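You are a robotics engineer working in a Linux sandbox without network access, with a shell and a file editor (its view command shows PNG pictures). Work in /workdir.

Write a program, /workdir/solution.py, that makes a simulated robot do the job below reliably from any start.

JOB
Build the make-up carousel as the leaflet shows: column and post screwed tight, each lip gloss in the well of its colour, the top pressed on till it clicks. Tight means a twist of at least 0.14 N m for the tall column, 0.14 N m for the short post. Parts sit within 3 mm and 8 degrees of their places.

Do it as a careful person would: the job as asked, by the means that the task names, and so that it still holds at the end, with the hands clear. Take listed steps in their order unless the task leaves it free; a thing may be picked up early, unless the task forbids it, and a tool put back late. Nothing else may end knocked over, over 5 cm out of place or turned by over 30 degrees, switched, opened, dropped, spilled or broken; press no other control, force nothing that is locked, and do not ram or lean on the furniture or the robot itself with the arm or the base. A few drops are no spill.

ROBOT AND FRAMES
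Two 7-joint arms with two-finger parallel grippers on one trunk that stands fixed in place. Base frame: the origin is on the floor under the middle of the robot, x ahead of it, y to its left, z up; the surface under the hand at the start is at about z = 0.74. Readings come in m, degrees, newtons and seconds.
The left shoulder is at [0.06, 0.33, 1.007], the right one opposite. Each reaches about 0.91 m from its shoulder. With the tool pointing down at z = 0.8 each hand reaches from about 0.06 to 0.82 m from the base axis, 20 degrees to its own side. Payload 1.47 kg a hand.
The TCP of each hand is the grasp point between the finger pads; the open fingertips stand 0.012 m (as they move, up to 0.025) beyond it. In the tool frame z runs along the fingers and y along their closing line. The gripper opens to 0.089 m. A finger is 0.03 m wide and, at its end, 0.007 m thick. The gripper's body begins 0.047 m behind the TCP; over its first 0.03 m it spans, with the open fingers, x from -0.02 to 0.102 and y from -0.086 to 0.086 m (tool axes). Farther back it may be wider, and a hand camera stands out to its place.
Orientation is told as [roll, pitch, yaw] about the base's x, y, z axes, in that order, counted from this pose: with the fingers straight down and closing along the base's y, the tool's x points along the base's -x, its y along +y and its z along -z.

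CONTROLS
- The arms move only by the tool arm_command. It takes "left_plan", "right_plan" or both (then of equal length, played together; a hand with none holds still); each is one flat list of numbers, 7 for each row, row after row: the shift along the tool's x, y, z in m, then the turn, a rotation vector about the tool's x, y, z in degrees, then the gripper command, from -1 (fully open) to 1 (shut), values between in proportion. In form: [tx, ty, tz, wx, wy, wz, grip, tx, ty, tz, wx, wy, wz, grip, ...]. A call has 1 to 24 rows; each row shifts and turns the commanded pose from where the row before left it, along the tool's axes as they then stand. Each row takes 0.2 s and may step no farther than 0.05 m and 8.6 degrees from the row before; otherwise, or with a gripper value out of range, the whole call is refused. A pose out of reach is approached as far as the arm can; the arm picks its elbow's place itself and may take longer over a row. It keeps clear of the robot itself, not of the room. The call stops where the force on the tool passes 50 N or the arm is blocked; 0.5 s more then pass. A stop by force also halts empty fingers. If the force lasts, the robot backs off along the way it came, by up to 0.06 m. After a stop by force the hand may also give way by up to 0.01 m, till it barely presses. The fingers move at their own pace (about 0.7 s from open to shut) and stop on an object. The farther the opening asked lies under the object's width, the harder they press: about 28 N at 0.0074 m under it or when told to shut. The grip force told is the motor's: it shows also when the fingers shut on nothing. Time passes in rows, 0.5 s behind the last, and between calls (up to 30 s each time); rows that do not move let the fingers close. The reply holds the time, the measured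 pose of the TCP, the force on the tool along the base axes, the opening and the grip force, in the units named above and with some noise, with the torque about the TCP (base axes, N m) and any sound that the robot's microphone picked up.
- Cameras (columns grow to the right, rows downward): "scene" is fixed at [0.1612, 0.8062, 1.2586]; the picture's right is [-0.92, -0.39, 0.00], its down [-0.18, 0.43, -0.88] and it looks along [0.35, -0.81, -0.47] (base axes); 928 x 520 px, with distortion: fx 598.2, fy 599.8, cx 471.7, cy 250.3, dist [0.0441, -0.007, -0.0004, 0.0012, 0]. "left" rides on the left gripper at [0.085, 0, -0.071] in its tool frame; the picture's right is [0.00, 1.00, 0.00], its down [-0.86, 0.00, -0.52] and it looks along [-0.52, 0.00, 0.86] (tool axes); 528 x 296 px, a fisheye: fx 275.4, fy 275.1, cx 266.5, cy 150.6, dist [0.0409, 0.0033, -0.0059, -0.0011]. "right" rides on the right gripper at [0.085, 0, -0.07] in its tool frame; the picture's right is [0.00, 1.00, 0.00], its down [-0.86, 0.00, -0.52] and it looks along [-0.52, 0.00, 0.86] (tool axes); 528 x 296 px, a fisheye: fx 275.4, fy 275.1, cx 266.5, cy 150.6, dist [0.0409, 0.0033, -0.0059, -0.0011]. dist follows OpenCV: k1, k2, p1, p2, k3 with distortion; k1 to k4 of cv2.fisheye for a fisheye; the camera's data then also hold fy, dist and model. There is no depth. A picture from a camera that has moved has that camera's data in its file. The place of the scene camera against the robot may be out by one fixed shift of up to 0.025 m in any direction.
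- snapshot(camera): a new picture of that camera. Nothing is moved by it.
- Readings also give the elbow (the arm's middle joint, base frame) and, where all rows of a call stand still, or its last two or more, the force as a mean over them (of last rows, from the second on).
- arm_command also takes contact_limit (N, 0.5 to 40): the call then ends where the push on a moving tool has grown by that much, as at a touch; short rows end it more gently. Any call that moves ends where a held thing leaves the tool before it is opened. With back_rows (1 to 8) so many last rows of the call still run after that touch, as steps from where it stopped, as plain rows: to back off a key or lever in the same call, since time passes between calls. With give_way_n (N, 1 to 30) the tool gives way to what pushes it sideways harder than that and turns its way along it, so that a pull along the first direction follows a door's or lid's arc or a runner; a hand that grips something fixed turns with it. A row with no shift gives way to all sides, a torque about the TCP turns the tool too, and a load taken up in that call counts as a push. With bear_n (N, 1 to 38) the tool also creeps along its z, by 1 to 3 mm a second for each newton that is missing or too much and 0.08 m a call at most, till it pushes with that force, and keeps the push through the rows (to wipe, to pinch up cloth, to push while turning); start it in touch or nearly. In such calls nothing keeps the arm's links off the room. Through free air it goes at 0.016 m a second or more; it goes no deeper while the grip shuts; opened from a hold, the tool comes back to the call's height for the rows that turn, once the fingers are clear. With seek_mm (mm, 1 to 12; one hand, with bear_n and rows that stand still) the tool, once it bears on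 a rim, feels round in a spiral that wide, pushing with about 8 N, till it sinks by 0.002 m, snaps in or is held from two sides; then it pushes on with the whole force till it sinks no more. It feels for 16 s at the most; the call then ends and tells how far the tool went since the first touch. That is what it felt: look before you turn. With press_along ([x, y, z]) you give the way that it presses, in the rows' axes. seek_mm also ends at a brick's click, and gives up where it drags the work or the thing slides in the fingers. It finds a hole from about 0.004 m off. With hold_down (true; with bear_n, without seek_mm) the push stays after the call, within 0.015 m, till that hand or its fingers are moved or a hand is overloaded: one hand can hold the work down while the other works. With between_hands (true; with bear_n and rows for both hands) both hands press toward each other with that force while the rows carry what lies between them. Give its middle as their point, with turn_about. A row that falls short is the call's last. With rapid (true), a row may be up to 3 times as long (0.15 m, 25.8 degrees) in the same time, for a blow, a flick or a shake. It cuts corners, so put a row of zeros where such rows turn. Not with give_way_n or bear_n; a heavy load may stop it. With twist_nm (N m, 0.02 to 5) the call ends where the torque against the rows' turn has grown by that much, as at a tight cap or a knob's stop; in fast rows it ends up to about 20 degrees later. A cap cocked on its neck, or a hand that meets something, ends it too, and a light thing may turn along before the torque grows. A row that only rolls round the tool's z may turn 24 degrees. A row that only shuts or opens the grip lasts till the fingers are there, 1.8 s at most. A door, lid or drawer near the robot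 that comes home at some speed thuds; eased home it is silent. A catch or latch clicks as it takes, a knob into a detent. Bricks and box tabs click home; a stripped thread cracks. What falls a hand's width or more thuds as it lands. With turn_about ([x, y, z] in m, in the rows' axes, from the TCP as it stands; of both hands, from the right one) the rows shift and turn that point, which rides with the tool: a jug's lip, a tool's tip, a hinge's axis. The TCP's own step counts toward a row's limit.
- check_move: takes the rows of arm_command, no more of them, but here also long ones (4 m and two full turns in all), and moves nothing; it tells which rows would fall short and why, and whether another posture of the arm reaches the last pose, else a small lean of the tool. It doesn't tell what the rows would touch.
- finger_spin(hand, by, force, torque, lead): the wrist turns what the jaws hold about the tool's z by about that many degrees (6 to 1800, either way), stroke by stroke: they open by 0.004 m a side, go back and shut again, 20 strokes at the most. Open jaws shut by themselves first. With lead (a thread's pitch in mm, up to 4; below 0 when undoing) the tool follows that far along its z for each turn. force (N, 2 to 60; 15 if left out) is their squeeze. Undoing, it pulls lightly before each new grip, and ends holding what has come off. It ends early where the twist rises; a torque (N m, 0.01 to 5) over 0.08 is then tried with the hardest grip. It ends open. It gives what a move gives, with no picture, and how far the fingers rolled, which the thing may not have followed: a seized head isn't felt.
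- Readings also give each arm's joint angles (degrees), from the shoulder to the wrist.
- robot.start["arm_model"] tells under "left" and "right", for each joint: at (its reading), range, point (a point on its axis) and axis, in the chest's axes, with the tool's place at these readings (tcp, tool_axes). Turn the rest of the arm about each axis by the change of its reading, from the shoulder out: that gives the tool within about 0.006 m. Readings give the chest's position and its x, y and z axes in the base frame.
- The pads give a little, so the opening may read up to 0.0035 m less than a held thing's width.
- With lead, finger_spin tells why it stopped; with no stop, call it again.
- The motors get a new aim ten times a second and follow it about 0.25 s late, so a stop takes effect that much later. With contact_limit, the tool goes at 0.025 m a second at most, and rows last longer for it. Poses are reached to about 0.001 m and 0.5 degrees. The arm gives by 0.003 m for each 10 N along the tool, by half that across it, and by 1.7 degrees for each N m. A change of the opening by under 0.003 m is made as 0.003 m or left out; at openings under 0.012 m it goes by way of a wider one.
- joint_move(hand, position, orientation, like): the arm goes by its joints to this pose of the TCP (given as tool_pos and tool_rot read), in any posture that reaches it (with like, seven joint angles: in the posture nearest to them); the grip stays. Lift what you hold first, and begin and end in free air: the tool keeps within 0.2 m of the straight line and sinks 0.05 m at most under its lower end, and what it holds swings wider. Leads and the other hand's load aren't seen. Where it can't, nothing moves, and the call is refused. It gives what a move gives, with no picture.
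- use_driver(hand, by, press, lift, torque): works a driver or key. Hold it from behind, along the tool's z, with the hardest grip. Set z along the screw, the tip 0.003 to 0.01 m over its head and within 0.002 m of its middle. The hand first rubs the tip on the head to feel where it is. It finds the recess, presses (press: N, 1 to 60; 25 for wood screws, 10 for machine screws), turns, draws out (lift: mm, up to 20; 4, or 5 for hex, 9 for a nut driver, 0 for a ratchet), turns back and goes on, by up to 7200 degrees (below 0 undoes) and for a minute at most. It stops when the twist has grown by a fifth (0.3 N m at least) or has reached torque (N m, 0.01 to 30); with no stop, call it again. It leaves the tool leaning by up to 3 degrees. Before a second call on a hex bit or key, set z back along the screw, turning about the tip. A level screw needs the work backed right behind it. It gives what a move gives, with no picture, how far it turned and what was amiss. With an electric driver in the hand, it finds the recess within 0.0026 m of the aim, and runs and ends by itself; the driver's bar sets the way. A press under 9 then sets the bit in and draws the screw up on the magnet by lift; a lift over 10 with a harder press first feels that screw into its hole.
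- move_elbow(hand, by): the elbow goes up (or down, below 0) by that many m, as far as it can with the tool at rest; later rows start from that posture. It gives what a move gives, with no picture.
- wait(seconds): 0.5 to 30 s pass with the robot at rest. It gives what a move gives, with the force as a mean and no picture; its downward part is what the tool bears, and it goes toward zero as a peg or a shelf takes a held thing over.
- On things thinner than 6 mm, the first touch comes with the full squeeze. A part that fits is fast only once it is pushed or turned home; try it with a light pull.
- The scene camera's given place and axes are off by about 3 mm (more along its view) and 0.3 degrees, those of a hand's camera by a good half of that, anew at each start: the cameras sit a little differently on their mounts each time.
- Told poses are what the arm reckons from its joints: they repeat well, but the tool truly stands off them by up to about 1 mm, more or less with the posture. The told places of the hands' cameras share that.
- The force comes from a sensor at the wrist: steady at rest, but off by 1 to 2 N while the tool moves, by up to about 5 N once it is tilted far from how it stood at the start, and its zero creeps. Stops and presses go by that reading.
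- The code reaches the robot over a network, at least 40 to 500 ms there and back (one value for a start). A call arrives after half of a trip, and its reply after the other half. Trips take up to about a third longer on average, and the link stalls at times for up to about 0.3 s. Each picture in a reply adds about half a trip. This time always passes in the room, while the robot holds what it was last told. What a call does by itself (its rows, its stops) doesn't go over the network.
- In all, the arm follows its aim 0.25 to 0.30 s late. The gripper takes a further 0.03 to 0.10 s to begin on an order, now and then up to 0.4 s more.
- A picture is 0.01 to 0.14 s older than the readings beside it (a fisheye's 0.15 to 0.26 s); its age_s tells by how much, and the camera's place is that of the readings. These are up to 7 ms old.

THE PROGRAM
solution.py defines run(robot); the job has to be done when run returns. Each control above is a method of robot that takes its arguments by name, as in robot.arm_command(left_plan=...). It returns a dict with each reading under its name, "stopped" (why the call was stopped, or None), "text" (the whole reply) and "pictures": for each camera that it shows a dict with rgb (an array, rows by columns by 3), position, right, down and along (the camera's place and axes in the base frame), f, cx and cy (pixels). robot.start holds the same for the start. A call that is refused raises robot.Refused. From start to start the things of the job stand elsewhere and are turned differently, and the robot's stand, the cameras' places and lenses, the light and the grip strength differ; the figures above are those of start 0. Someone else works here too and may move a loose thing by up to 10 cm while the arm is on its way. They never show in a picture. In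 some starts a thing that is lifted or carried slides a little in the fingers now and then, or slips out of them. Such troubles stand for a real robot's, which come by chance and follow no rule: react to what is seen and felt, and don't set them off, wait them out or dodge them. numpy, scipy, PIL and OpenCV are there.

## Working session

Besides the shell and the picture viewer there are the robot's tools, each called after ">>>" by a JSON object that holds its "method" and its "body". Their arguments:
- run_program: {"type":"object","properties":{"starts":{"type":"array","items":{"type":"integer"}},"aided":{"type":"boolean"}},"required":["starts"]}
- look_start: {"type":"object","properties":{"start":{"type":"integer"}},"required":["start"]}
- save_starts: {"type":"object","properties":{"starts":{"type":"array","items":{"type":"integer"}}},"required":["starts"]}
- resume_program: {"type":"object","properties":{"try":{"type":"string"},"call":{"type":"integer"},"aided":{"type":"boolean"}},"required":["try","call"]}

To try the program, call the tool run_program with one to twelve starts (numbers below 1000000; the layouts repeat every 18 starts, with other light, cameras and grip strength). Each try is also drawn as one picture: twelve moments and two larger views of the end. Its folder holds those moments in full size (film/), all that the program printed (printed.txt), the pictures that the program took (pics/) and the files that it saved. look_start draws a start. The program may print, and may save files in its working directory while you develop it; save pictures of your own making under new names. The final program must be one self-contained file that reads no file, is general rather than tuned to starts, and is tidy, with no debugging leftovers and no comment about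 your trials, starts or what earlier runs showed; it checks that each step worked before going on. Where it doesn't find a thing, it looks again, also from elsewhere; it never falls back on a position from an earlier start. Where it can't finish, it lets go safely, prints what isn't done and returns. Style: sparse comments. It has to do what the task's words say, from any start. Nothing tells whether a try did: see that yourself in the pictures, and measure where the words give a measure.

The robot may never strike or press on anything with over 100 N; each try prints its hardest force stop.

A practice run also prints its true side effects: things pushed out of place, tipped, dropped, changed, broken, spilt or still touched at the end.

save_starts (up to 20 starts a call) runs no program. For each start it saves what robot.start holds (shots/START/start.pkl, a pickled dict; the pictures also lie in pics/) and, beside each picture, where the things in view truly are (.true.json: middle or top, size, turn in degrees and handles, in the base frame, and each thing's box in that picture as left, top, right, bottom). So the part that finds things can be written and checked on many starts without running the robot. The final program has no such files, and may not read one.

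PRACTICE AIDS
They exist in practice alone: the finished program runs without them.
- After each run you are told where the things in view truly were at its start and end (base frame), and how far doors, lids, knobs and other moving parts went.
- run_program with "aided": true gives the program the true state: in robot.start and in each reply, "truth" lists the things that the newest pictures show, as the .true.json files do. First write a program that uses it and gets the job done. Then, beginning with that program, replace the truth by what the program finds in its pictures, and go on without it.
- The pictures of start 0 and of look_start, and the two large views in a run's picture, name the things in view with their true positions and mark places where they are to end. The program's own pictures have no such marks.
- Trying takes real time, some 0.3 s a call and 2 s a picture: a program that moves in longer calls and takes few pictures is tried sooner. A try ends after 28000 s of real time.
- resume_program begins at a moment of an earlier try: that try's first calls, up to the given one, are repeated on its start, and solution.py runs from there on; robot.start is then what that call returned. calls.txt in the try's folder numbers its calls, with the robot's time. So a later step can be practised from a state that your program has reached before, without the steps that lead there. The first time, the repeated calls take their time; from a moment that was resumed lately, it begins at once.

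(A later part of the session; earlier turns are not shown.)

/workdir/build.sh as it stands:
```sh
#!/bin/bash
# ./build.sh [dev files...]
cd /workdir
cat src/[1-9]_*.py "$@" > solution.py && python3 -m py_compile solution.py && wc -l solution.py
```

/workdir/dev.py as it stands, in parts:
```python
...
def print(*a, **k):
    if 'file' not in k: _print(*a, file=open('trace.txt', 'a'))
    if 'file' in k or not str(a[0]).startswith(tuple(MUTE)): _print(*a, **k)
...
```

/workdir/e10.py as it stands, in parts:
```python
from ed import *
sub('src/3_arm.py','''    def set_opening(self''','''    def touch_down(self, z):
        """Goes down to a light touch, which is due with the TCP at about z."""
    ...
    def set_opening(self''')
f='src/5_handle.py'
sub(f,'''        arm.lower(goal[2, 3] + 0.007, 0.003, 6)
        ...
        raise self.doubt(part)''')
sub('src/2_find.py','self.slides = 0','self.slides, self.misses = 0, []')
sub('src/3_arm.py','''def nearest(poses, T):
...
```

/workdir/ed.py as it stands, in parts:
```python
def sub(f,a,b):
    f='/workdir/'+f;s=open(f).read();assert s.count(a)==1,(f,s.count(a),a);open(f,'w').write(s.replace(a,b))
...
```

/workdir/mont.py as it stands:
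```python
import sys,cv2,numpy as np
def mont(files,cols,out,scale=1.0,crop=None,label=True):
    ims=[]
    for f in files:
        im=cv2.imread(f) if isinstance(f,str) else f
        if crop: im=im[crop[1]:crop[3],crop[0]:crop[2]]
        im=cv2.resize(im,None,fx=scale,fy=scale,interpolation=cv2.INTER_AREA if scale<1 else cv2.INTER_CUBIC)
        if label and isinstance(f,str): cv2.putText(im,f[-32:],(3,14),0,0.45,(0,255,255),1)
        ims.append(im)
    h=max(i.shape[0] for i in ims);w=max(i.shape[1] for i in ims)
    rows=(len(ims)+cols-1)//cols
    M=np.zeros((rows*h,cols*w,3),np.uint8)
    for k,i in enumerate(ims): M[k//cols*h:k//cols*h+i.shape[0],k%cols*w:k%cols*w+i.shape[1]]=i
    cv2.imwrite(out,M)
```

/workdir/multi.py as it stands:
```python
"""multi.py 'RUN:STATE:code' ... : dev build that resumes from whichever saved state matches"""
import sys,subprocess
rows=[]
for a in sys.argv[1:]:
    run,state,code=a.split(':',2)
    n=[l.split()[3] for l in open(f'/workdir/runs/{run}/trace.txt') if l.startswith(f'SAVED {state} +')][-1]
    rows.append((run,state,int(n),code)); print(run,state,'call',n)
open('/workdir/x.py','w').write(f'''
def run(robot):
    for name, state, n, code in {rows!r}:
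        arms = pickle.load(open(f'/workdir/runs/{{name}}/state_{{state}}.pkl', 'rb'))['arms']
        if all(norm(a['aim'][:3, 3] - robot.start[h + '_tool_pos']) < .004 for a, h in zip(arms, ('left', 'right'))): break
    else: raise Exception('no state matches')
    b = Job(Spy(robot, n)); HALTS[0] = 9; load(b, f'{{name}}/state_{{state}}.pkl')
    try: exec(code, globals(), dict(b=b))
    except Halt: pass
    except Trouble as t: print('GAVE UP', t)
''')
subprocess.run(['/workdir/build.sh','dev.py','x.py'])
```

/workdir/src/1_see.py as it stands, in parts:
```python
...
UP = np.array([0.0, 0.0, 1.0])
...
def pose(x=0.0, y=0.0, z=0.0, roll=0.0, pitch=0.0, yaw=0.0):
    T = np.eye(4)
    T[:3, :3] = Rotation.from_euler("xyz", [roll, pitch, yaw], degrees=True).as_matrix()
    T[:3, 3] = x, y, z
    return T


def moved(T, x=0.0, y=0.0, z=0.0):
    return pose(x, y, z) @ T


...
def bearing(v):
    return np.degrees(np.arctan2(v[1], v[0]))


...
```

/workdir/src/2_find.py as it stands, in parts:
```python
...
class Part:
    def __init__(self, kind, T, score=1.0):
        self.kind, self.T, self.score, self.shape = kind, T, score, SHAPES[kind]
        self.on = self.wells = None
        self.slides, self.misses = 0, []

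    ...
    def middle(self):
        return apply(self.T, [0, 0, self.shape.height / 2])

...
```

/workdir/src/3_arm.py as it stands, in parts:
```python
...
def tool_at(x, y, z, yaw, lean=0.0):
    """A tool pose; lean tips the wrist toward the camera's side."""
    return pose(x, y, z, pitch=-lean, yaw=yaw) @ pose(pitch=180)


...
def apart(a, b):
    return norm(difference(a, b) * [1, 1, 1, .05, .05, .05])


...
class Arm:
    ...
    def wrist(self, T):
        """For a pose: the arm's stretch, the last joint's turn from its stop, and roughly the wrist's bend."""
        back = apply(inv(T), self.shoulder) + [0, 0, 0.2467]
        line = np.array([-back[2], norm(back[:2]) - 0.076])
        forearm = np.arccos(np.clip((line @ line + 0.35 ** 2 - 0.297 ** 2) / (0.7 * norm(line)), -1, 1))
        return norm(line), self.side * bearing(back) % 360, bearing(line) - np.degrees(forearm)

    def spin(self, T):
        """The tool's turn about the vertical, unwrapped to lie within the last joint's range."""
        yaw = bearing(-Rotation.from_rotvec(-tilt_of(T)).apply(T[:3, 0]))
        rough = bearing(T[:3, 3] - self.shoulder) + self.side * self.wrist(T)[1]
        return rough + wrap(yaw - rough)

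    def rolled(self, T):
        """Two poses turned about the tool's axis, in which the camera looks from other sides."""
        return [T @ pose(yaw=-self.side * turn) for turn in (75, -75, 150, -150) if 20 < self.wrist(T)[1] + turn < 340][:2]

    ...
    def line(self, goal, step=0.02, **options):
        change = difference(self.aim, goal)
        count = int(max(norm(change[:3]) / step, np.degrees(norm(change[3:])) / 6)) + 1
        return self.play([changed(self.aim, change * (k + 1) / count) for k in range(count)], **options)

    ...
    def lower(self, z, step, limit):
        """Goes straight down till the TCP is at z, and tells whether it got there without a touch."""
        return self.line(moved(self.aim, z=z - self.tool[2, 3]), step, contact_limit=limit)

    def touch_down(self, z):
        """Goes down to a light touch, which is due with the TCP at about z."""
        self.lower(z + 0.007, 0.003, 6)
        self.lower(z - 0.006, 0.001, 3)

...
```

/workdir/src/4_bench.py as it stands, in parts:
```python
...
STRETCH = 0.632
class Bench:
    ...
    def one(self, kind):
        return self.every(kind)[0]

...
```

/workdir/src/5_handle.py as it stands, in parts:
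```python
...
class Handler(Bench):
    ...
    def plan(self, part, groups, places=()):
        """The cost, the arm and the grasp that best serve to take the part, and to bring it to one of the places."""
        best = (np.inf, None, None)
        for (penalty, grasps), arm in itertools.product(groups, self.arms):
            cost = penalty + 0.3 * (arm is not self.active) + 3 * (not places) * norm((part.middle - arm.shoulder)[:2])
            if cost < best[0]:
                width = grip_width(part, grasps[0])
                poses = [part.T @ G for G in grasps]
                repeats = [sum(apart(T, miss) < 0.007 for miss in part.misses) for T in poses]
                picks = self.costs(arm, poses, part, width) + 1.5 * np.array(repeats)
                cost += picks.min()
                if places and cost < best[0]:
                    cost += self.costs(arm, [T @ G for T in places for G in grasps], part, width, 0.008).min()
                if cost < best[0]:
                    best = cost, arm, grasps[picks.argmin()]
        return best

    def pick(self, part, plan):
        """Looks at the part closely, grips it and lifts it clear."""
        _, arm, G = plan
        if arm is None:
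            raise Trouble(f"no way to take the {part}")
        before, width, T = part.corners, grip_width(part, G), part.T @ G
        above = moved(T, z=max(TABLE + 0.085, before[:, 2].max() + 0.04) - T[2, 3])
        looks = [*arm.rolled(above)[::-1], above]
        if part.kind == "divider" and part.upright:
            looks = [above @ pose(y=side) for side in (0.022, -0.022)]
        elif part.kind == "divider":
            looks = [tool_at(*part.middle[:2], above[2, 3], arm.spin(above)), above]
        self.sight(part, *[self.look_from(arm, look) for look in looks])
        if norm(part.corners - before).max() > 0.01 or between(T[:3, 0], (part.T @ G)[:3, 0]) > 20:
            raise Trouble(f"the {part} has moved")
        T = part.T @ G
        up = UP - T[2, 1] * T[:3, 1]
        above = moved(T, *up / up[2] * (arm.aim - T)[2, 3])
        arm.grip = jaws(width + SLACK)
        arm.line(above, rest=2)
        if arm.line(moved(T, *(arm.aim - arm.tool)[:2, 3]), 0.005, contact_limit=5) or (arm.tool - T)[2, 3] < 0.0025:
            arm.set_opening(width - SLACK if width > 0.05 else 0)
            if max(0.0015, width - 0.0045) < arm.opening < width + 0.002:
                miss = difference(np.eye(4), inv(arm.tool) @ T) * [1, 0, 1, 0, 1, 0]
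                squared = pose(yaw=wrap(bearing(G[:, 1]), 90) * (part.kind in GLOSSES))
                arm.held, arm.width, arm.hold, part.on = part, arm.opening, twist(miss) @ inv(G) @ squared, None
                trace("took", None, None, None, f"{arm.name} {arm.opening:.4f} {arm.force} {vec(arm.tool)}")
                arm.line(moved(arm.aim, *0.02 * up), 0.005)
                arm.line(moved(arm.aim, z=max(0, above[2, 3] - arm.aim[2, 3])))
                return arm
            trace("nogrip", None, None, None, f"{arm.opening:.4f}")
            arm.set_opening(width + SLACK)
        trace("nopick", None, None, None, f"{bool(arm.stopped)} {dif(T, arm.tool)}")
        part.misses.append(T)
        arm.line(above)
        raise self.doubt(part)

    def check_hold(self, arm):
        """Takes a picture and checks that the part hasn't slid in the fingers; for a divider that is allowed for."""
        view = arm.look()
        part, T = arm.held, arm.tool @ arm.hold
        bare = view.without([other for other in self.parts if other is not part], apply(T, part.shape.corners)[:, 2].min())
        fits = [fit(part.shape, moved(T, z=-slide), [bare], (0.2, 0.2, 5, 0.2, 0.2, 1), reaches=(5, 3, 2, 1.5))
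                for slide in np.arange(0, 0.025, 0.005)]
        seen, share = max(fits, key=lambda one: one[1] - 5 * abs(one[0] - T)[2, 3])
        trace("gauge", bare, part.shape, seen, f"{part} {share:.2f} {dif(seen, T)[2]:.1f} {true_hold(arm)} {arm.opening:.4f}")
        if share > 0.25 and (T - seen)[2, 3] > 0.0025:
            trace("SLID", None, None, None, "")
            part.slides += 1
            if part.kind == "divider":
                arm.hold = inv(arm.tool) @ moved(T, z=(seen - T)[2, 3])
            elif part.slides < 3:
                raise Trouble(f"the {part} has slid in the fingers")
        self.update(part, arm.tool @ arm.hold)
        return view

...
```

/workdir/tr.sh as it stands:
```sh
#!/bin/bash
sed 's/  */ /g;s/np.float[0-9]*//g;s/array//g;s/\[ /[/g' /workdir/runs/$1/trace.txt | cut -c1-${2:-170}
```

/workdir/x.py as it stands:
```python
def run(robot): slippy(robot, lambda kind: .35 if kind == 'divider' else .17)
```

>>> {"method": "run_program", "body": {"starts": [112,113,114,115,116,117,118,119], "aided": true}}

```text
start 112: the program ran to its end; ended at 1487 s after 688 calls; force stops 0; side effects: none; picture: runs/049_start112/film.png
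truly, at the start (base frame, m): carousel foot middle [0.591, -0.047, 0.773], turned -78.0 degrees; bearing ring middle [0.452, -0.117, 0.744], turned -25.0 degrees; bearing ring middle [0.776, -0.138, 0.744], turned -67.0 degrees; divider middle [0.478, 0.33, 0.768], turned -90.0 degrees; brush pot middle [0.756, 0.015, 0.763], turned -24.0 degrees; divider middle [0.511, 0.33, 0.768], turned -90.0 degrees; brush pot middle [0.761, 0.098, 0.763], turned 149.0 degrees; divider middle [0.55, 0.33, 0.768], turned -90.0 degrees; brush pot middle [0.558, 0.447, 0.763], turned 85.0 degrees; divider middle [0.586, 0.33, 0.768], turned -90.0 degrees; brush pot middle [0.755, 0.289, 0.763], turned -46.0 degrees; lip gloss middle [0.8, -0.249, 0.771], turned 30.0 degrees; lip gloss middle [0.693, -0.312, 0.771], turned 93.0 degrees; lip gloss middle [0.715, -0.254, 0.771], turned -10.0 degrees; lip gloss middle [0.68, 0.106, 0.771], turned 147.0 degrees; large deck middle [0.532, 0.156, 0.754], turned -93.0 degrees
truly, at the end (base frame, m): carousel foot middle [0.562, -0.026, 0.773], turned -116.0 degrees; brush pot middle [0.624, -0.03, 0.792], turned 106.0 degrees; divider middle [0.612, 0.016, 0.791], turned 41.0 degrees; brush pot middle [0.558, -0.088, 0.792], turned -157.0 degrees; divider middle [0.606, -0.073, 0.791], turned -49.0 degrees; brush pot middle [0.565, 0.036, 0.792], turned 113.0 degrees; divider middle [0.521, 0.023, 0.791], turned 131.0 degrees; lip gloss middle [0.594, 0.004, 0.904], turned 43.0 degrees; lip gloss middle [0.532, 0.006, 0.904], turned 134.0 degrees; lip gloss middle [0.531, -0.056, 0.904], turned 43.0 degrees; lip gloss middle [0.593, -0.058, 0.904], turned 133.0 degrees; large deck middle [0.562, -0.026, 0.779], turned -139.0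 degrees; small deck middle [0.562, -0.026, 0.883], turned 43.0 degrees; tall column middle [0.562, -0.026, 0.852], turned -61.0 degrees; short post middle [0.562, -0.026, 0.931], turned -83.0 degrees; carousel top middle [0.562, -0.026, 0.975], turned -88.0 degrees
BUILT
drops 1 retries 1

start 113: the program ran to its end; ended at 2202 s after 914 calls; force stops 0; side effects: none; picture: runs/049_start113/film.png
truly, at the start (base frame, m): carousel foot middle [0.561, -0.16, 0.773], turned -93.0 degrees; bearing ring middle [0.661, -0.347, 0.744], turned 131.0 degrees; bearing ring middle [0.753, -0.319, 0.744], turned 146.0 degrees; divider middle [0.478, 0.23, 0.768], turned -90.0 degrees; brush pot middle [0.676, 0.031, 0.763], turned 42.0 degrees; divider middle [0.511, 0.23, 0.768], turned -90.0 degrees; brush pot middle [0.584, 0.367, 0.763], turned -1.0 degrees; divider middle [0.55, 0.23, 0.768], turned -90.0 degrees; brush pot middle [0.691, -0.071, 0.763], turned 156.0 degrees; divider middle [0.586, 0.23, 0.768], turned -90.0 degrees; brush pot middle [0.697, 0.201, 0.763], turned 66.0 degrees; lip gloss middle [0.767, -0.186, 0.771], turned 76.0 degrees; lip gloss middle [0.702, -0.516, 0.771], turned -104.0 degrees; lip gloss middle [0.71, -0.232, 0.771], turned 42.0 degrees; lip gloss middle [0.68, -0.407, 0.771], turned 100.0 degrees; large deck middle [0.535, 0.058, 0.754], turned -89.0 degrees
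truly, at the end (base frame, m): carousel foot middle [0.472, -0.106, 0.773], turned -73.0 degrees; brush pot middle [0.53, -0.126, 0.792], turned 125.0 degrees; divider middle [0.445, -0.049, 0.791], turned -64.0 degrees; brush pot middle [0.452, -0.165, 0.792], turned -125.0 degrees; divider middle [0.529, -0.076, 0.791], turned 26.0 degrees; brush pot middle [0.491, -0.048, 0.792], turned -58.0 degrees; divider middle [0.414, -0.133, 0.791], turned -154.0 degrees; brush pot middle [0.413, -0.087, 0.792], turned -42.0 degrees; lip gloss middle [0.507, -0.08, 0.904], turned 128.0 degrees; lip gloss middle [0.444, -0.072, 0.904], turned -52.0 degrees; lip gloss middle [0.438, -0.134, 0.904], turned 128.0 degrees; lip gloss middle [0.499, -0.141, 0.904], turned 127.0 degrees; large deck middle [0.472, -0.107, 0.779], turned -64.0 degrees; small deck middle [0.472, -0.107, 0.883], turned 38.0 degrees; tall column middle [0.472, -0.106, 0.852], turned -69.0 degrees; short post middle [0.472, -0.106, 0.931], turned -67.0 degrees
BUILT
drops 5 retries 8

start 114: the program ran to its end; ended at 1392 s after 575 calls; force stops 0; side effects: none; picture: runs/049_start114/film.png
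truly, at the start (base frame, m): carousel foot middle [0.552, -0.011, 0.773], turned -90.0 degrees; bearing ring middle [0.651, -0.154, 0.744], turned -24.0 degrees; bearing ring middle [0.387, 0.031, 0.744], turned 54.0 degrees; divider middle [0.428, 0.38, 0.768], turned -90.0 degrees; brush pot middle [0.653, 0.484, 0.763], turned -12.0 degrees; divider middle [0.461, 0.38, 0.768], turned -90.0 degrees; brush pot middle [0.741, 0.371, 0.763], turned -126.0 degrees; divider middle [0.5, 0.38, 0.768], turned -90.0 degrees; brush pot middle [0.733, 0.006, 0.763], turned 162.0 degrees; divider middle [0.536, 0.38, 0.768], turned -90.0 degrees; brush pot middle [0.69, 0.184, 0.763], turned -42.0 degrees; lip gloss middle [0.555, -0.389, 0.771], turned 20.0 degrees; lip gloss middle [0.444, -0.021, 0.771], turned 97.0 degrees; lip gloss middle [0.441, -0.384, 0.771], turned -107.0 degrees; lip gloss middle [0.419, -0.066, 0.771], turned 93.0 degrees; large deck middle [0.49, 0.222, 0.754], turned 93.0 degrees
truly, at the end (base frame, m): carousel foot middle [0.575, 0.0, 0.773], turned -128.0 degrees; bearing ring middle [0.387, 0.031, 0.744], turned 54.0 degrees; divider middle [0.533, -0.048, 0.791], turned -132.0 degrees; brush pot middle [0.653, 0.484, 0.763], turned -12.0 degrees; divider middle [0.529, 0.045, 0.791], turned -42.0 degrees; brush pot middle [0.741, 0.371, 0.763], turned -126.0 degrees; divider middle [0.622, -0.043, 0.791], turned -42.0 degrees; brush pot middle [0.733, 0.006, 0.763], turned 162.0 degrees; divider middle [0.545, 0.249, 0.741], turned 90.0 degrees; brush pot middle [0.69, 0.184, 0.763], turned -42.0 degrees; lip gloss middle [0.555, -0.389, 0.771], turned 20.0 degrees; lip gloss middle [0.444, -0.021, 0.771], turned 97.0 degrees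; lip gloss middle [0.441, -0.384, 0.771], turned -107.0 degrees; lip gloss middle [0.419, -0.066, 0.771], turned 93.0 degrees; large deck middle [0.575, 0.001, 0.779], turned 48.0 degrees; small deck middle [0.515, -0.211, 0.754], turned 86.0 degrees
GAVE UP the right arm didn't get there
drops 3 retries 15

start 115: the program ran to its end; ended at 2867 s after 1154 calls; force stops 0; side effects: ut car upper on the floor; picture: runs/049_start115/film.png
truly, at the start (base frame, m): carousel foot middle [0.61, -0.1, 0.773], turned -90.0 degrees; bearing ring middle [0.681, 0.156, 0.744], turned -128.0 degrees; bearing ring middle [0.736, -0.128, 0.744], turned 102.0 degrees; divider middle [0.478, 0.28, 0.768], turned -90.0 degrees; brush pot middle [0.714, 0.062, 0.763], turned 109.0 degrees; divider middle [0.511, 0.28, 0.768], turned -90.0 degrees; brush pot middle [0.8, 0.161, 0.763], turned 156.0 degrees; divider middle [0.55, 0.28, 0.768], turned -90.0 degrees; brush pot middle [0.743, -0.013, 0.763], turned -59.0 degrees; divider middle [0.586, 0.28, 0.768], turned -90.0 degrees; brush pot middle [0.482, 0.351, 0.763], turned -124.0 degrees; lip gloss middle [0.767, -0.33, 0.771], turned 98.0 degrees; lip gloss middle [0.735, -0.521, 0.771], turned -173.0 degrees; lip gloss middle [0.7, -0.54, 0.771], turned 97.0 degrees; lip gloss middle [0.667, -0.214, 0.771], turned -93.0 degrees; large deck middle [0.496, 0.112, 0.754], turned -154.0 degrees
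truly, at the end (base frame, m): 
GAVE UP the small deck is nowhere to be seen
drops 4 retries 17

start 116: the program ran to its end; ended at 1176 s after 462 calls; force stops 0; side effects: none; picture: runs/049_start116/film.png
truly, at the start (base frame, m): carousel foot middle [0.546, -0.105, 0.773], turned -77.0 degrees; bearing ring middle [0.405, -0.081, 0.744], turned 84.0 degrees; bearing ring middle [0.704, -0.138, 0.744], turned -86.0 degrees; divider middle [0.428, 0.28, 0.768], turned -90.0 degrees; brush pot middle [0.701, -0.022, 0.763], turned -126.0 degrees; divider middle [0.461, 0.28, 0.768], turned -90.0 degrees; brush pot middle [0.701, -0.203, 0.763], turned -124.0 degrees; divider middle [0.5, 0.28, 0.768], turned -90.0 degrees; brush pot middle [0.433, 0.403, 0.763], turned 105.0 degrees; divider middle [0.536, 0.28, 0.768], turned -90.0 degrees; brush pot middle [0.374, 0.333, 0.763], turned 24.0 degrees; lip gloss middle [0.573, -0.468, 0.771], turned 111.0 degrees; lip gloss middle [0.719, -0.273, 0.771], turned 164.0 degrees; lip gloss middle [0.559, -0.541, 0.771], turned 160.0 degrees; lip gloss middle [0.393, -0.45, 0.771], turned -65.0 degrees; large deck middle [0.484, 0.11, 0.754], turned -83.0 degrees
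truly, at the end (base frame, m): carousel foot middle [0.488, -0.092, 0.773], turned -71.0 degrees; bearing ring middle [0.704, -0.138, 0.744], turned -86.0 degrees; divider middle [0.425, -0.104, 0.791], turned -172.0 degrees; brush pot middle [0.701, -0.022, 0.763], turned -126.0 degrees; divider middle [0.48, -0.03, 0.791], turned 98.0 degrees; brush pot middle [0.701, -0.203, 0.763], turned -124.0 degrees; divider middle [0.502, 0.242, 0.752], turned -90.0 degrees; brush pot middle [0.433, 0.403, 0.763], turned 105.0 degrees; divider middle [0.499, -0.156, 0.791], turned -82.0 degrees; brush pot middle [0.374, 0.333, 0.763], turned 24.0 degrees; lip gloss middle [0.573, -0.468, 0.771], turned 111.0 degrees; lip gloss middle [0.719, -0.273, 0.771], turned 164.0 degrees; lip gloss middle [0.559, -0.541, 0.771], turned 160.0 degrees; lip gloss middle [0.393, -0.45, 0.771], turned -65.0 degrees; large deck middle [0.487, -0.093, 0.779], turned -82.0 degrees; small deck middle [0.568, -0.306, 0.754], turned 20.0 degrees
GAVE UP the divider isn't where it should be
drops 3 retries 14

start 117: the program ran to its end; ended at 2618 s after 1177 calls; force stops 0; side effects: ut car pot0 on the floor; picture: runs/049_start117/film.png
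truly, at the start (base frame, m): carousel foot middle [0.56, -0.15, 0.773], turned -90.0 degrees; bearing ring middle [0.71, -0.227, 0.744], turned -127.0 degrees; bearing ring middle [0.404, -0.36, 0.744], turned -105.0 degrees; divider middle [0.428, 0.23, 0.768], turned -90.0 degrees; brush pot middle [0.415, -0.103, 0.763], turned 103.0 degrees; divider middle [0.461, 0.23, 0.768], turned -90.0 degrees; brush pot middle [0.694, -0.004, 0.763], turned -20.0 degrees; divider middle [0.5, 0.23, 0.768], turned -90.0 degrees; brush pot middle [0.698, 0.169, 0.763], turned 120.0 degrees; divider middle [0.536, 0.23, 0.768], turned -90.0 degrees; brush pot middle [0.641, 0.273, 0.763], turned -136.0 degrees; lip gloss middle [0.391, -0.45, 0.771], turned -105.0 degrees; lip gloss middle [0.727, -0.061, 0.771], turned 88.0 degrees; lip gloss middle [0.674, -0.479, 0.771], turned -67.0 degrees; lip gloss middle [0.529, -0.584, 0.771], turned -100.0 degrees; large deck middle [0.53, 0.049, 0.754], turned -88.0 degrees
truly, at the end (base frame, m): carousel foot middle [0.441, -0.131, 0.773], turned -48.0 degrees; bearing ring middle [0.71, -0.227, 0.744], turned -127.0 degrees; divider middle [0.395, -0.087, 0.791], turned -45.0 degrees; divider middle [0.486, -0.176, 0.791], turned -45.0 degrees; brush pot middle [0.694, -0.004, 0.763], turned -20.0 degrees; divider middle [0.487, -0.087, 0.791], turned 45.0 degrees; brush pot middle [0.698, 0.169, 0.763], turned 120.0 degrees; divider middle [0.398, -0.177, 0.791], turned -135.0 degrees; brush pot middle [0.641, 0.273, 0.763], turned -136.0 degrees; lip gloss middle [0.391, -0.45, 0.771], turned -105.0 degrees; lip gloss middle [0.727, -0.061, 0.771], turned 88.0 degrees; lip gloss middle [0.674, -0.479, 0.771], turned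 -67.0 degrees; lip gloss middle [0.529, -0.584, 0.771], turned -100.0 degrees; large deck middle [0.441, -0.131, 0.779], turned -45.0 degrees; small deck middle [0.557, -0.346, 0.754], turned -41.0 degrees; tall column middle [0.441, -0.131, 0.852], turned -80.0 degrees
GAVE UP the pot is nowhere to be seen
drops 5 retries 22

start 118: the program ran to its end; ended at 1784 s after 732 calls; force stops 0; side effects: none; picture: runs/049_start118/film.png
truly, at the start (base frame, m): carousel foot middle [0.56, -0.1, 0.773], turned -90.0 degrees; bearing ring middle [0.715, 0.061, 0.744], turned -89.0 degrees; bearing ring middle [0.439, -0.084, 0.744], turned -146.0 degrees; divider middle [0.428, 0.28, 0.768], turned -90.0 degrees; brush pot middle [0.675, -0.041, 0.763], turned 172.0 degrees; divider middle [0.461, 0.28, 0.768], turned -90.0 degrees; brush pot middle [0.786, 0.096, 0.763], turned -23.0 degrees; divider middle [0.5, 0.28, 0.768], turned -90.0 degrees; brush pot middle [0.364, 0.258, 0.763], turned -77.0 degrees; divider middle [0.536, 0.28, 0.768], turned -90.0 degrees; brush pot middle [0.684, 0.378, 0.763], turned -167.0 degrees; lip gloss middle [0.382, -0.274, 0.771], turned -84.0 degrees; lip gloss middle [0.383, -0.377, 0.771], turned -17.0 degrees; lip gloss middle [0.648, -0.35, 0.771], turned 160.0 degrees; lip gloss middle [0.387, -0.214, 0.771], turned 13.0 degrees; large deck middle [0.504, 0.117, 0.754], turned -87.0 degrees
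truly, at the end (base frame, m): carousel foot middle [0.492, -0.082, 0.773], turned -68.0 degrees; bearing ring middle [0.492, -0.082, 0.865], turned -158.0 degrees; divider middle [0.433, -0.108, 0.791], turned -159.0 degrees; brush pot middle [0.55, -0.107, 0.792], turned 13.0 degrees; divider middle [0.467, -0.024, 0.791], turned 111.0 degrees; brush pot middle [0.436, -0.057, 0.792], turned -47.0 degrees; divider middle [0.552, -0.057, 0.791], turned 21.0 degrees; brush pot middle [0.467, -0.139, 0.792], turned 169.0 degrees; divider middle [0.514, -0.143, 0.791], turned -69.0 degrees; brush pot middle [0.517, -0.026, 0.792], turned 154.0 degrees; lip gloss middle [0.533, -0.1, 0.904], turned -25.0 degrees; lip gloss middle [0.511, -0.042, 0.904], turned 66.0 degrees; lip gloss middle [0.453, -0.063, 0.904], turned -114.0 degrees; lip gloss middle [0.474, -0.122, 0.904], turned -25.0 degrees; large deck middle [0.492, -0.082, 0.779], turned -69.0 degrees; small deck middle [0.492, -0.082, 0.883], turned -24.0 degrees
BUILT
drops 1 retries 3

start 119: the program ran to its end; ended at 2529 s after 1151 calls; force stops 0; side effects: none; picture: runs/049_start119/film.png
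truly, at the start (base frame, m): carousel foot middle [0.608, 0.066, 0.773], turned -91.0 degrees; bearing ring middle [0.753, 0.081, 0.744], turned 134.0 degrees; bearing ring middle [0.463, 0.018, 0.744], turned 139.0 degrees; divider middle [0.478, 0.43, 0.768], turned -90.0 degrees; brush pot middle [0.762, 0.011, 0.763], turned -135.0 degrees; divider middle [0.511, 0.43, 0.768], turned -90.0 degrees; brush pot middle [0.66, -0.056, 0.763], turned -101.0 degrees; divider middle [0.55, 0.43, 0.768], turned -90.0 degrees; brush pot middle [0.747, 0.325, 0.763], turned -36.0 degrees; divider middle [0.586, 0.43, 0.768], turned -90.0 degrees; brush pot middle [0.634, 0.5, 0.763], turned -29.0 degrees; lip gloss middle [0.655, -0.119, 0.771], turned 125.0 degrees; lip gloss middle [0.597, -0.4, 0.771], turned 23.0 degrees; lip gloss middle [0.657, -0.19, 0.771], turned -175.0 degrees; lip gloss middle [0.711, -0.205, 0.771], turned 144.0 degrees; large deck middle [0.557, 0.263, 0.754], turned -90.0 degrees
truly, at the end (base frame, m): carousel foot middle [0.516, 0.058, 0.773], turned -136.0 degrees; divider middle [0.548, 0.001, 0.791], turned -58.0 degrees; brush pot middle [0.577, 0.043, 0.792], turned 47.0 degrees; divider middle [0.572, 0.09, 0.791], turned -148.0 degrees; brush pot middle [0.53, 0.118, 0.792], turned -129.0 degrees; divider middle [0.484, 0.113, 0.791], turned 122.0 degrees; brush pot middle [0.456, 0.072, 0.792], turned -96.0 degrees; divider middle [0.461, 0.026, 0.791], turned -148.0 degrees; brush pot middle [0.501, -0.003, 0.792], turned -83.0 degrees; lip gloss middle [0.655, -0.119, 0.771], turned 125.0 degrees; lip gloss middle [0.597, -0.4, 0.771], turned 23.0 degrees; lip gloss middle [0.657, -0.19, 0.771], turned -175.0 degrees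; lip gloss middle [0.711, -0.205, 0.771], turned 144.0 degrees; large deck middle [0.516, 0.058, 0.779], turned -148.0 degrees; small deck middle [0.516, 0.058, 0.883], turned 137.0 degrees; tall column middle [0.516, 0.058, 0.852], turned -59.0 degrees
GAVE UP the post is nowhere to be seen
drops 3 retries 15
```

```bash
cd /workdir; for s in 113 114 115 116 117 119; do echo == $s; ./tr.sh 049_start$s 130 | grep "^DROP\| slip " | awk '/found/{c++; if(c>1)next} !/found/{c=0} {print}'; done
```

```text
== 113
DROP found large deck [490.6 88.4 740. 0. -0. 0. ] truth large deck [-1.6 -0.4 -0.1] tilt 0 vs 0
DROP divider [531.5 -57.1 817.7 -0.2 -0.2 -166.7] r 87
DROP found divider [519.3 27.7 741.5 90. -0. 2.7] truth divider [0.7 -0.7 -0.5] tilt 90 vs 90
64 slip 0.0423 0.0545 stopped in row 3 (right hand): the held thing left the tool; the commanded pose is now the measured one [518
DROP found divider [522.7 -16.6 741.5 90. 0. -168.6] truth divider [-0.3 1. -0.5] tilt 90 vs 90
DROP divider [505.2 39.7 820.7 -2.6 0.6 101.2] r 141
DROP found divider [462.3 79.7 741.5 90. 0. 53.2] truth divider [0.1 0.4 -0.5] tilt 90 vs 90
DROP pot [491.9 -47.2 817.7 0. -0.1 -153.6] r 70
DROP found pot [479.6 -82.3 807.6 -131.1 42.2 -52.1] truth brush pot [-0. 0.6 0.6] tilt 61 vs 119
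DROP post [499.5 -338.3 812.2 0.1 0.1 171.4] r 234
DROP found post [487.2 -416. 752.3 90. -0. -39.4] truth lip gloss [213.4 34. 18.7] tilt 0 vs 90
DROP red lip gloss [579.5 -108.9 903.1 1. 0.2 115.6] r 106
DROP found red lip gloss [606.9 -121.7 740. 0. -0. 19.7] truth lip gloss [0.1 -0.3 0. ] tilt 0 vs 0
== 114
DROP divider [564.6 148.5 810.7 0.2 1.4 -173. ] r 150
DROP found divider [567.4 159.4 741.5 90. 0. 12.7] truth divider [0.8 0.1 -0.5] tilt 90 vs 90
DROP divider [505.7 360.1 809.8 2.6 -0.2 97.8] r 356
DROP found divider [495.9 371. 757.1 63.8 0.8 89.8] truth divider [0.4 -0.1 0.2] tilt 64 vs 64
DROP divider [574.9 200.2 811.7 0.7 -3.3 165.9] r 198
DROP found divider [537.7 231.7 741.5 90. 0. 157.6] truth divider [0.9 -1.1 -0.5] tilt 90 vs 90
== 115
DROP ring [494.5 -89.3 840.2 0.1 0.1 29.4] r 5
DROP found ring [529.2 -97.5 753.9 -0.2 -0.5 0. ] truth bearing ring [-0.2 -0.5 -0.4] tilt 0 vs 1
DROP divider [518.1 84.1 811.6 1. 0.3 67.6] r 164
DROP found divider [514.8 59.8 741.5 90. -0. 82.9] truth divider [0.3 -0. -0.5] tilt 90 vs 90
DROP pot [799.5 159.6 809.4 0.2 -0.2 -0.4] r 396
DROP found pot [747.3 117. 760. 90. 0. 128.8] truth brush pot [0.8 1.5 -0. ] tilt 90 vs 90
DROP small deck [406.8 -127.8 940.7 -0. 0.1 -104.8] r 93
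== 116
DROP divider [429.4 157.7 811.9 1.7 0.6 65.9] r 247
DROP found divider [443.2 112. 741.5 90. 0. -117.4] truth divider [0.3 0.9 -0.5] tilt 90 vs 90
DROP divider [535.4 -26.8 817.9 -0.3 0.5 172.4] r 85
DROP found divider [527.4 0.7 741.5 90. -0. 172.5] truth divider [0.8 0.5 -0.5] tilt 90 vs 90
DROP divider [499.7 280.5 787.5 3.1 0. 89.3] r 364
DROP found divider [522. 273.6 760.8 -90.8 -2.8 96.9] truth divider [0.9 1. -1.5] tilt 90 vs 91
== 117
DROP pot [404.6 39.7 810.1 -0.2 0. 26.5] r 180
DROP found pot [816.9 -243.9 760. 90. 0. 114.2] truth bearing ring [-127.9 7.5 -16. ] tilt 0 vs 90
24 slip 0.0 0.0151 stopped in row 6 (right hand): the held thing left the tool; the commanded pose is now the measured one [461.8 
DROP found foot [513.7 -142.2 740. -0. -0. -0. ] truth carousel foo [0.3 0.2 0.2] tilt 0 vs 0
DROP column [476.4 -297.7 831.9 0.1 0.2 15.4] r 171
DROP found column [477.6 -365. 752.2 90. 0. -88.6] truth lip gloss [-29. -83.6 18.8] tilt 0 vs 90
DROP divider [465.7 164.4 810.9 -3.7 0.3 97.7] r 286
DROP found divider [457.6 186.4 740. -0. -0. 83.1] truth divider [0.4 0.6 3. ] tilt 10 vs 0
DROP divider [464.4 -56.9 870.7 0.2 1.2 -4.1] r 81
DROP found divider [517.5 -14.4 741.5 90. 0. -9.7] truth divider [0.2 0.1 -0.5] tilt 90 vs 90
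104 slip 0.0427 0.0545 stopped in row 2 (right hand): the held thing left the tool; the commanded pose is now the measured one [51
DROP found divider [510.2 -65.1 741.5 90. -0. 154.8] truth divider [0.4 0.2 -0.5] tilt 90 vs 90
DROP divider [470.6 40.8 810. -3.3 1.1 104.5] r 166
DROP found divider [468.6 106.1 741.5 90. -0. -71.4] truth divider [0.2 -0.1 -0.5] tilt 90 vs 90
== 119
DROP divider [554.3 330.6 811.1 1.7 -1.1 126.7] r 268
DROP found divider [558.7 343.8 741.5 90. 0. 119.3] truth divider [0.1 -0.5 -0.5] tilt 90 vs 90
DROP ring [529.8 190.6 811.2 -0.3 4.9 -76.7] r 130
DROP found ring [549.9 175. 740. 0. 0. 0. ] truth brush pot [-19.9 -57. 47.5] tilt 0 vs 0
DROP post [509.3 -345.6 793.2 90.1 0.1 -0.2] r 447
```

```bash
cd /workdir && for s in 114 116; do echo == $s; ./tr.sh 049_start$s 150 | grep -v "^SAVED\|sight\|DROP found" | tac | awk '{print} /^DROP/{exit}' | tac | head -16; done; echo; ./tr.sh 049_start114 330 | grep -m2 blocked
```

```text
== 114
DROP divider [574.9 200.2 811.7 0.7 -3.3 165.9] r 198
Trying again: the divider slipped out of the fingers.
93 spot divider [(0.94, ([537.7, 231.7, 741.5, 90. , 0. , 157.6]))]
95 took left 0.0544 [1.9 -0.2 2.9] [550.2 255.6 762.2 180. -0.2 67.5]
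96 down True [1.8 -1.4 -0. 0.1 -0. -0.1] [1.3 0. 0.5] [567. 250. 741.5 90. 0. -90. ]
97 blocked out of reach [537.9 210.7 836.5 -179.7 -0.2 3.4] [545. 250. 825. 180. 0. 0.]
98 unwind right [8.6 -6.4 -16.4 101.9 -1.8 84.3 -52.6]
99 blocked out of reach [541.1 204.3 841.9 179.9 0.1 3.2] [545. 250. 825. 180. 0. 0.]
100 unwind right [8.6 -6.5 -16.4 101.9 -1.7 84.2 -52.5]
101 blocked out of reach [541.2 204.5 843.4 180. 0. 3.3] [545. 250. 825. 180. 0. 0.]
102 unwind right [8.2 -6.6 -16.1 102.1 -1.7 84. -52.6]
Trying again: the right arm didn't get there.
103 blocked out of reach [541. 205. 843. 179.8 -0.1 3.1] [545. 250. 825. 180. 0. 0.]
104 unwind right [8.1 -6.6 -15.8 102.1 -2. 84.1 -52.4]
105 blocked out of reach [541.1 204.3 843.3 -179.9 -0.3 3. ] [545. 250. 825. 180. 0. 0.]
106 unwind right [6.9 -6. -14.8 101.5 -1.6 84.6 -52.5]
== 116
DROP divider [499.7 280.5 787.5 3.1 0. 89.3] r 364
Trying again: the divider slipped out of the fingers.
93 spot divider [(0.53, ([525.5, 276.6, 741.5, 90. , 0. , -83. ])), (0.87, ([522. , 273.6, 760.8, -90.8, -2.8, 96.9]))]
95 nogrip 0.0433
96 nopick False [-0.8 0. 0.3 0.2 0.1 0. ]
Trying again: the divider isn't where it should be.
97 spot divider [(0.52, ([525.9, 283.4, 741.5, 90. , 0. , -84.1])), (0.88, ([522.4, 279. , 760.6, 91.2, -0.2, -84.3]))]
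98 drag [500.5 276.8 786.1 180. 0. -0. ] [500.6 227.7 777.3 -179.8 0.1 0. ] [-0.5 0. -0.8] None
Trying again: the divider isn't where it should be.
99 spot divider [(0.57, ([524.3, 243.6, 741.5, 90. , -0. , -90.4])), (0.92, ([479.8, 241.4, 752.7, 90.4, -25.2, 89.7]))]
100 drag [501.8 241.3 789.8 180. 0. -15. ] [502.8 192.6 767.8 179.9 -0.1 -14.9] [-0.4 0.3 0. ] None
Trying again: the divider isn't where it should be.
101 spot divider [(0.58, ([523.8, 244.4, 741.5, 90. , -0. , -90. ])), (0.93, ([479.9, 241.7, 752.9, 90.2, -25.9, 89.6]))]
102 drag [501.9 241.6 790.2 180. 0. -15. ] [501.3 191.5 768.9 -179.9 0.1 -14.9] [-0.6 0.2 0. ] None
Trying again: the divider isn't where it should be.
103 spot divider [(0.55, ([523.7, 244.4, 741.5, 90. , -0. , -90. ])), (0.92, ([479.9, 241.7, 752.9, 90.2, -25.8, 89.6]))]

97 blocked out of reach [537.9 210.7 836.5 -179.7 -0.2 3.4] [545. 250. 825. 180. 0. 0.]
99 blocked out of reach [541.1 204.3 841.9 179.9 0.1 3.2] [545. 250. 825. 180. 0. 0.]
```

```bash
cd /workdir && ./tr.sh 049_start119 170 | grep -v "^SAVED\|sight" | grep -A7 "^DROP post"; ./tr.sh 049_start117 170 | grep -v "^SAVED" | grep -B1 -A3 "^DROP pot\|sight pot 0.[0-2]" | head -14; ls runs/049_start119/film | tr '\n' ' '; python3 - <<'E'
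from mont import *
import glob
F=[sorted(glob.glob(f'runs/049_start{s}/film/*'))[k] for s,k in ((119,8),(119,10),(116,11),(117,2))]
print(F); mont(F,2,'v/a.png',.8,None)
E
```

```text
DROP post [509.3 -345.6 793.2 90.1 0.1 -0.2] r 447
Trying again: the post slipped out of the fingers.
185 spot post []
186 unwind right [1.9 -6.2 -10.2 101.8 -1.1 84.4 -53.1]
187 spot post [(0.19, ([589.2, 437. , 752.3, 90. , -0. , -97.9]))]
188 spot post [(0.16, ([590.9, 405.9, 752.3, 90. , 0. , -177.9]))]
Trying again: the post is nowhere to be seen.
190 spot post []
6 took right 0.0401 [0.1 0.3 0.2] [413.9 -99.9 786.2 -180. -0.1 104.9]
DROP pot [404.6 39.7 810.1 -0.2 0. 26.5] r 180
Trying again: the pot slipped out of the fingers.
7 sight large deck 0.93 [0.2 -0.6 0. -0. 0. 0. ]
8 spot pot [(0.3, ([796.9, -204.4, 760. , 90. , 0. , 62.9]))]
00_0s.png 01_65s.png 02_124s.png 03_210s.png 04_328s.png 05_578s.png 06_935s.png 07_1155s.png 08_1426s.png 09_1758s.png 10_2162s.png 11_2529s.png ['runs/049_start119/film/08_1426s.png', 'runs/049_start119/film/10_2162s.png', 'runs/049_start116/film/11_1176s.png', 'runs/049_start117/film/02_136s.png']
```

View /workdir/v/a.png

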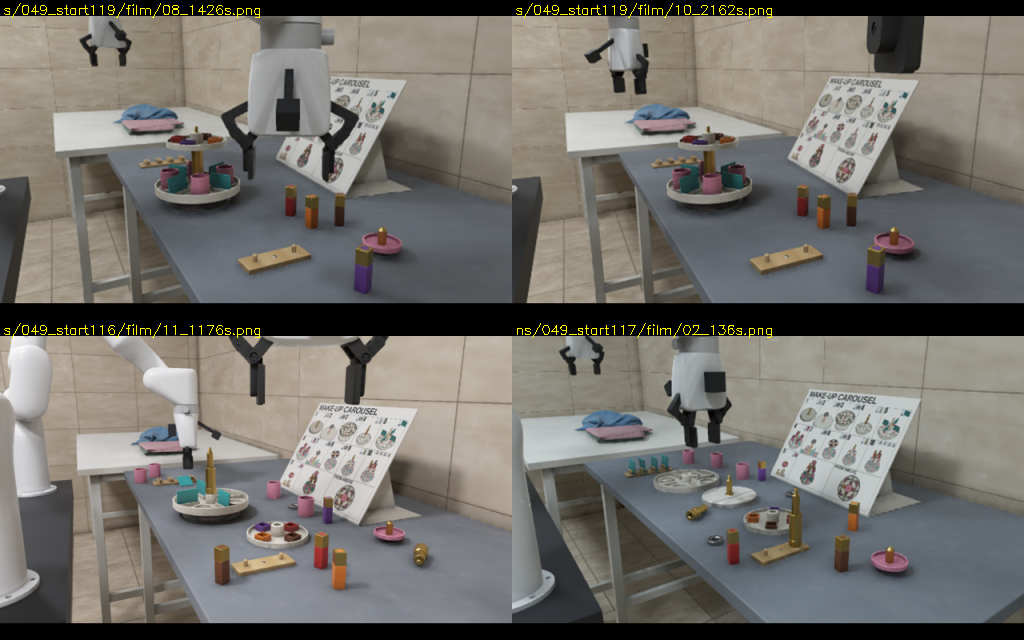

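```bash
cd /workdir && for s in 113 114 115 116 117 118 119; do ./tr.sh 049_start$s 200 | grep -A1 "took .* 0\.05[0-9][0-9] " | sed 's/stopped in//;s/the held thing.*one//' | cut -c1-80 | grep -v "^--" | paste - - | sed "s/^/$s /"; done
```

```text
113 63 took right 0.0545 [-0.4 -0.2 3.6] [519.3 20.7 765.6 -179.9 -15.8 -87.1]	64 slip 0.0423 0.0545  row 3 (right hand):  [518.5 20.4 823.7 -179.9 -15.9 -87.1
113 68 took right 0.0545 [1. -0.6 1.9] [515.1 27. 766.9 179.9 37.8 101.5]	69 down True [0.9 0.7 0.2 0.2 -0.1 -0.1] [1. -1. -0.4] [546.6 61.5 741.5 90. 0. 
113 71 took right 0.0545 [1.6 -0.6 1.3] [513.2 82.8 767. -180. 37.9 148.5]	72 gauge divider 0.42 3.0 true [-0.5 -0.1 -0.5] 0.0545
113 88 took left 0.0545 [-1.3 -0.8 3.5] [483.9 62.2 762.3 180. -0.1 -37. ]	89 down True [0.6 0.3 0.1 -0.2 -0.1 -0.1] [0. -0.4 1.2] [460.9 69. 741.5 90. 0. 
113 91 took left 0.0545 [-0.3 0.2 3.9] [502.5 93.4 765.6 -179.9 -51.8 -149.8]	92 gauge divider 0.74 0.3 true [0.2 -0.1 0.8] 0.0545
114 54 took left 0.0544 [0.6 0.4 2.6] [574.6 130. 762.1 180. 0.2 102.8]	55 down True [1.1 -0.3 0.3 -0.1 -0.3 -0.1] [0.7 0.5 0.3] [556. 246.6 741.5 90. 0
114 57 took left 0.0544 [0.2 0.6 2.9] [535.9 211.8 766.7 -179.9 37.9 -120.8]	58 gauge divider 0.62 1.8 true [-0.3 -0.9 0.4] 0.0544
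114 73 took left 0.0544 [0.8 0.2 0.2] [507.5 372.5 783.6 179.2 -0.1 0.1]	74 down True [0.8 -0.6 0.1 0.2 -0.1 0.1] [1. 0.5 0.3] [449. 304.1 747.8 90. 0. 3
114 76 took left 0.0544 [1.5 0.7 1.5] [471.3 266.5 766.7 179.9 37.8 -59.9]	77 down True [0.5 -0.8 0.1 0. 0.1 0.2] [1.1 0. 0.5] [448.5 259.1 741.5 90. 0. -3
114 79 took left 0.0544 [0.4 -0.2 3. ] [425.2 218.5 765.4 180. -52. 60.9]	80 gauge divider 0.50 0.0 true [-0.5 -0.4 0.5] 0.0544
114 95 took left 0.0544 [1.9 -0.2 2.9] [550.2 255.6 762.2 180. -0.2 67.5]	96 down True [1.8 -1.4 -0. 0.1 -0. -0.1] [1.3 0. 0.5] [567. 250. 741.5 90. 0. -9
115 53 took left 0.0544 [0.9 1.6 1.7] [555.7 54.9 767.2 180. -31.7 173.2]	54 gauge divider 0.63 0.0 true [0.6 -0.5 1.3] 0.0544
116 45 took right 0.0544 [-0.2 -0.1 -1. ] [401.6 134.1 765.4 -179.9 -51.8 -27.1]	46 gauge divider 0.94 3.9 true [2.8 -0.5 3.8] 0.0544
116 75 took left 0.0544 [0.2 -0.3 -0.8] [533.9 47.7 765.3 180. -51.9 -97.6]	76 down True [-0.7 0.7 0. -0. -0.1 0.2] [0.1 -0.6 -0.9] [541.5 63.4 741.7 90. 0.
116 78 took left 0.0544 [-0.4 1. 2.2] [563.7 104.9 765.6 -179.9 -51.7 -120.3]	79 gauge divider 0.51 2.4 true [1.2 -0.7 3.4] 0.0544
117 103 took right 0.0545 [-0.3 0.4 2.8] [518.1 -15.7 766.5 179.9 32.1 80.4]	104 slip 0.0427 0.0545  row 2 (right hand):  [518.6 -15.5 825.2 179.8 32. 80.3]
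117 107 took left 0.0545 [0.2 -0.1 2. ] [530.4 -24. 765.5 -179.9 -52.2 -115.5]	108 down True [0.7 -0.7 0. 0. 0.1 0. ] [0. -0.1 1.3] [556.5 -14.1 741.5 90. 0. 1
117 110 took left 0.0545 [0.2 0.3 2.2] [580.8 24.3 765.7 -179.7 -51.8 -120.3]	111 gauge divider 0.49 0.1 true [-0.2 0.1 1.1] 0.0545
117 128 took left 0.0545 [-0.9 1.6 4.2] [440.7 96.4 762.5 180. 0. 18.3]	129 down True [-0.1 -1.2 0.1 -0.2 -0.2 0.1] [0.5 -0.3 1.6] [466.6 86.5 741.5 90.
117 131 took right 0.0545 [-1.3 -0.3 4.1] [425.1 108.7 765.4 -179.8 -52.2 -30.2]	132 gauge divider 0.60 0.2 true [0.8 -0.4 0.7] 0.0545
118 78 took left 0.0543 [-0.2 -0.9 0.9] [528.8 77.9 767.2 -179.7 37.9 14.9]	79 gauge divider 0.61 3.5 true [0.4 -0.4 -0.5] 0.0543
119 75 took left 0.0544 [-1.2 1.2 2.1] [575.7 353.4 763. 180. -0.1 29.5]	76 down True [1.6 0.5 0.1 0.3 -0.1 0.5] [-0.7 0.8 0.3] [566.5 356.6 741.5 90. 0.
119 78 took left 0.0544 [-2.1 -0.3 4. ] [590.8 319.5 767.6 -179.8 38.1 -59.1]	79 gauge divider 0.49 2.2 true [0.2 -0.3 -0.7] 0.0544
```

```bash
cd /workdir && cat > e11.py <<'E'
from ed import *
f='src/5_handle.py'
sub('src/3_arm.py','self.lower(z - 0.006, 0.001, 3)','self.lower(z - 0.03, 0.001, 3)')
sub(f,'''        part.misses.append(T)
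        arm.line(above)''','''        arm.line(above)''')
sub(f,'''        looks = [*arm.rolled(above)[::-1], above]
''','''        looks, overhead = [*arm.rolled(above)[::-1], above], tool_at(*part.middle[:2], above[2, 3], arm.spin(above))
''')
sub(f,'''        elif part.kind == "divider":
            looks = [tool_at(*part.middle[:2], above[2, 3], arm.spin(above)), above]
''','''        elif part.kind == "divider" and arm.wrist(overhead)[0] < STRETCH:
            looks = [overhead, above]
        part.tried.append(T)
''')
sub(f,'sum(apart(T, miss) < 0.007 for miss in part.misses)','sum(apart(T, tried) < 0.012 for tried in part.tried)')
sub('src/2_find.py','self.slides, self.misses = 0, []','self.slides, self.tried = 0, []')
sub(f,'''                arm.line(moved(arm.aim, *0.02 * up), 0.005)
''','''                part.tried.clear()
                self.draw_out(arm, part)
                arm.line(moved(arm.aim, *0.02 * up), 0.005)
''')
sub(f,'''    def check_hold(self, arm):''','''    def draw_out(self, arm, part):
        """Brings a gripped part out from under the large deck, which it would catch on the way up."""
        deck = self.one("large deck")
        if part.middle[2] < deck.T[2, 3]:
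            out = pose(yaw=bearing(part.middle - deck.middle))[:3, 0]
            under = deck.shape.radius + 0.006 - ((part.corners - deck.middle) @ out).min()
            if under > 0:
                arm.line(moved(arm.aim, *under * out + 0.003 * UP), 0.003)

    def check_hold(self, arm):''')
E
python3 e11.py; grep SAVED runs/049_start114/trace.txt | tail -15 | head -3; grep SAVED runs/049_start116/trace.txt | tail -14 | head -5; grep -A1 "^64 slip\|^Trying" runs/049_start113/trace.txt | grep SAVED | head -3
```

```text
SAVED trouble69 + 247
SAVED 6 + 307
SAVED trouble91 + 318
SAVED 5 + 242
SAVED trouble70 + 253
SAVED trouble90 + 328
SAVED trouble92 + 337
SAVED trouble96 + 352
SAVED trouble1 + 36
SAVED trouble59 + 213
SAVED trouble64 + 231
```

```bash
cd /workdir && C="b.persist(b.advance); print('OK', b.done)"; python3 multi.py "049_start114:trouble91:$C" "049_start116:trouble92:$C" "049_start113:trouble59:$C"
```

```text
1896 solution.py
049_start114 trouble91 call 318
049_start116 trouble92 call 337
049_start113 trouble59 call 213
```

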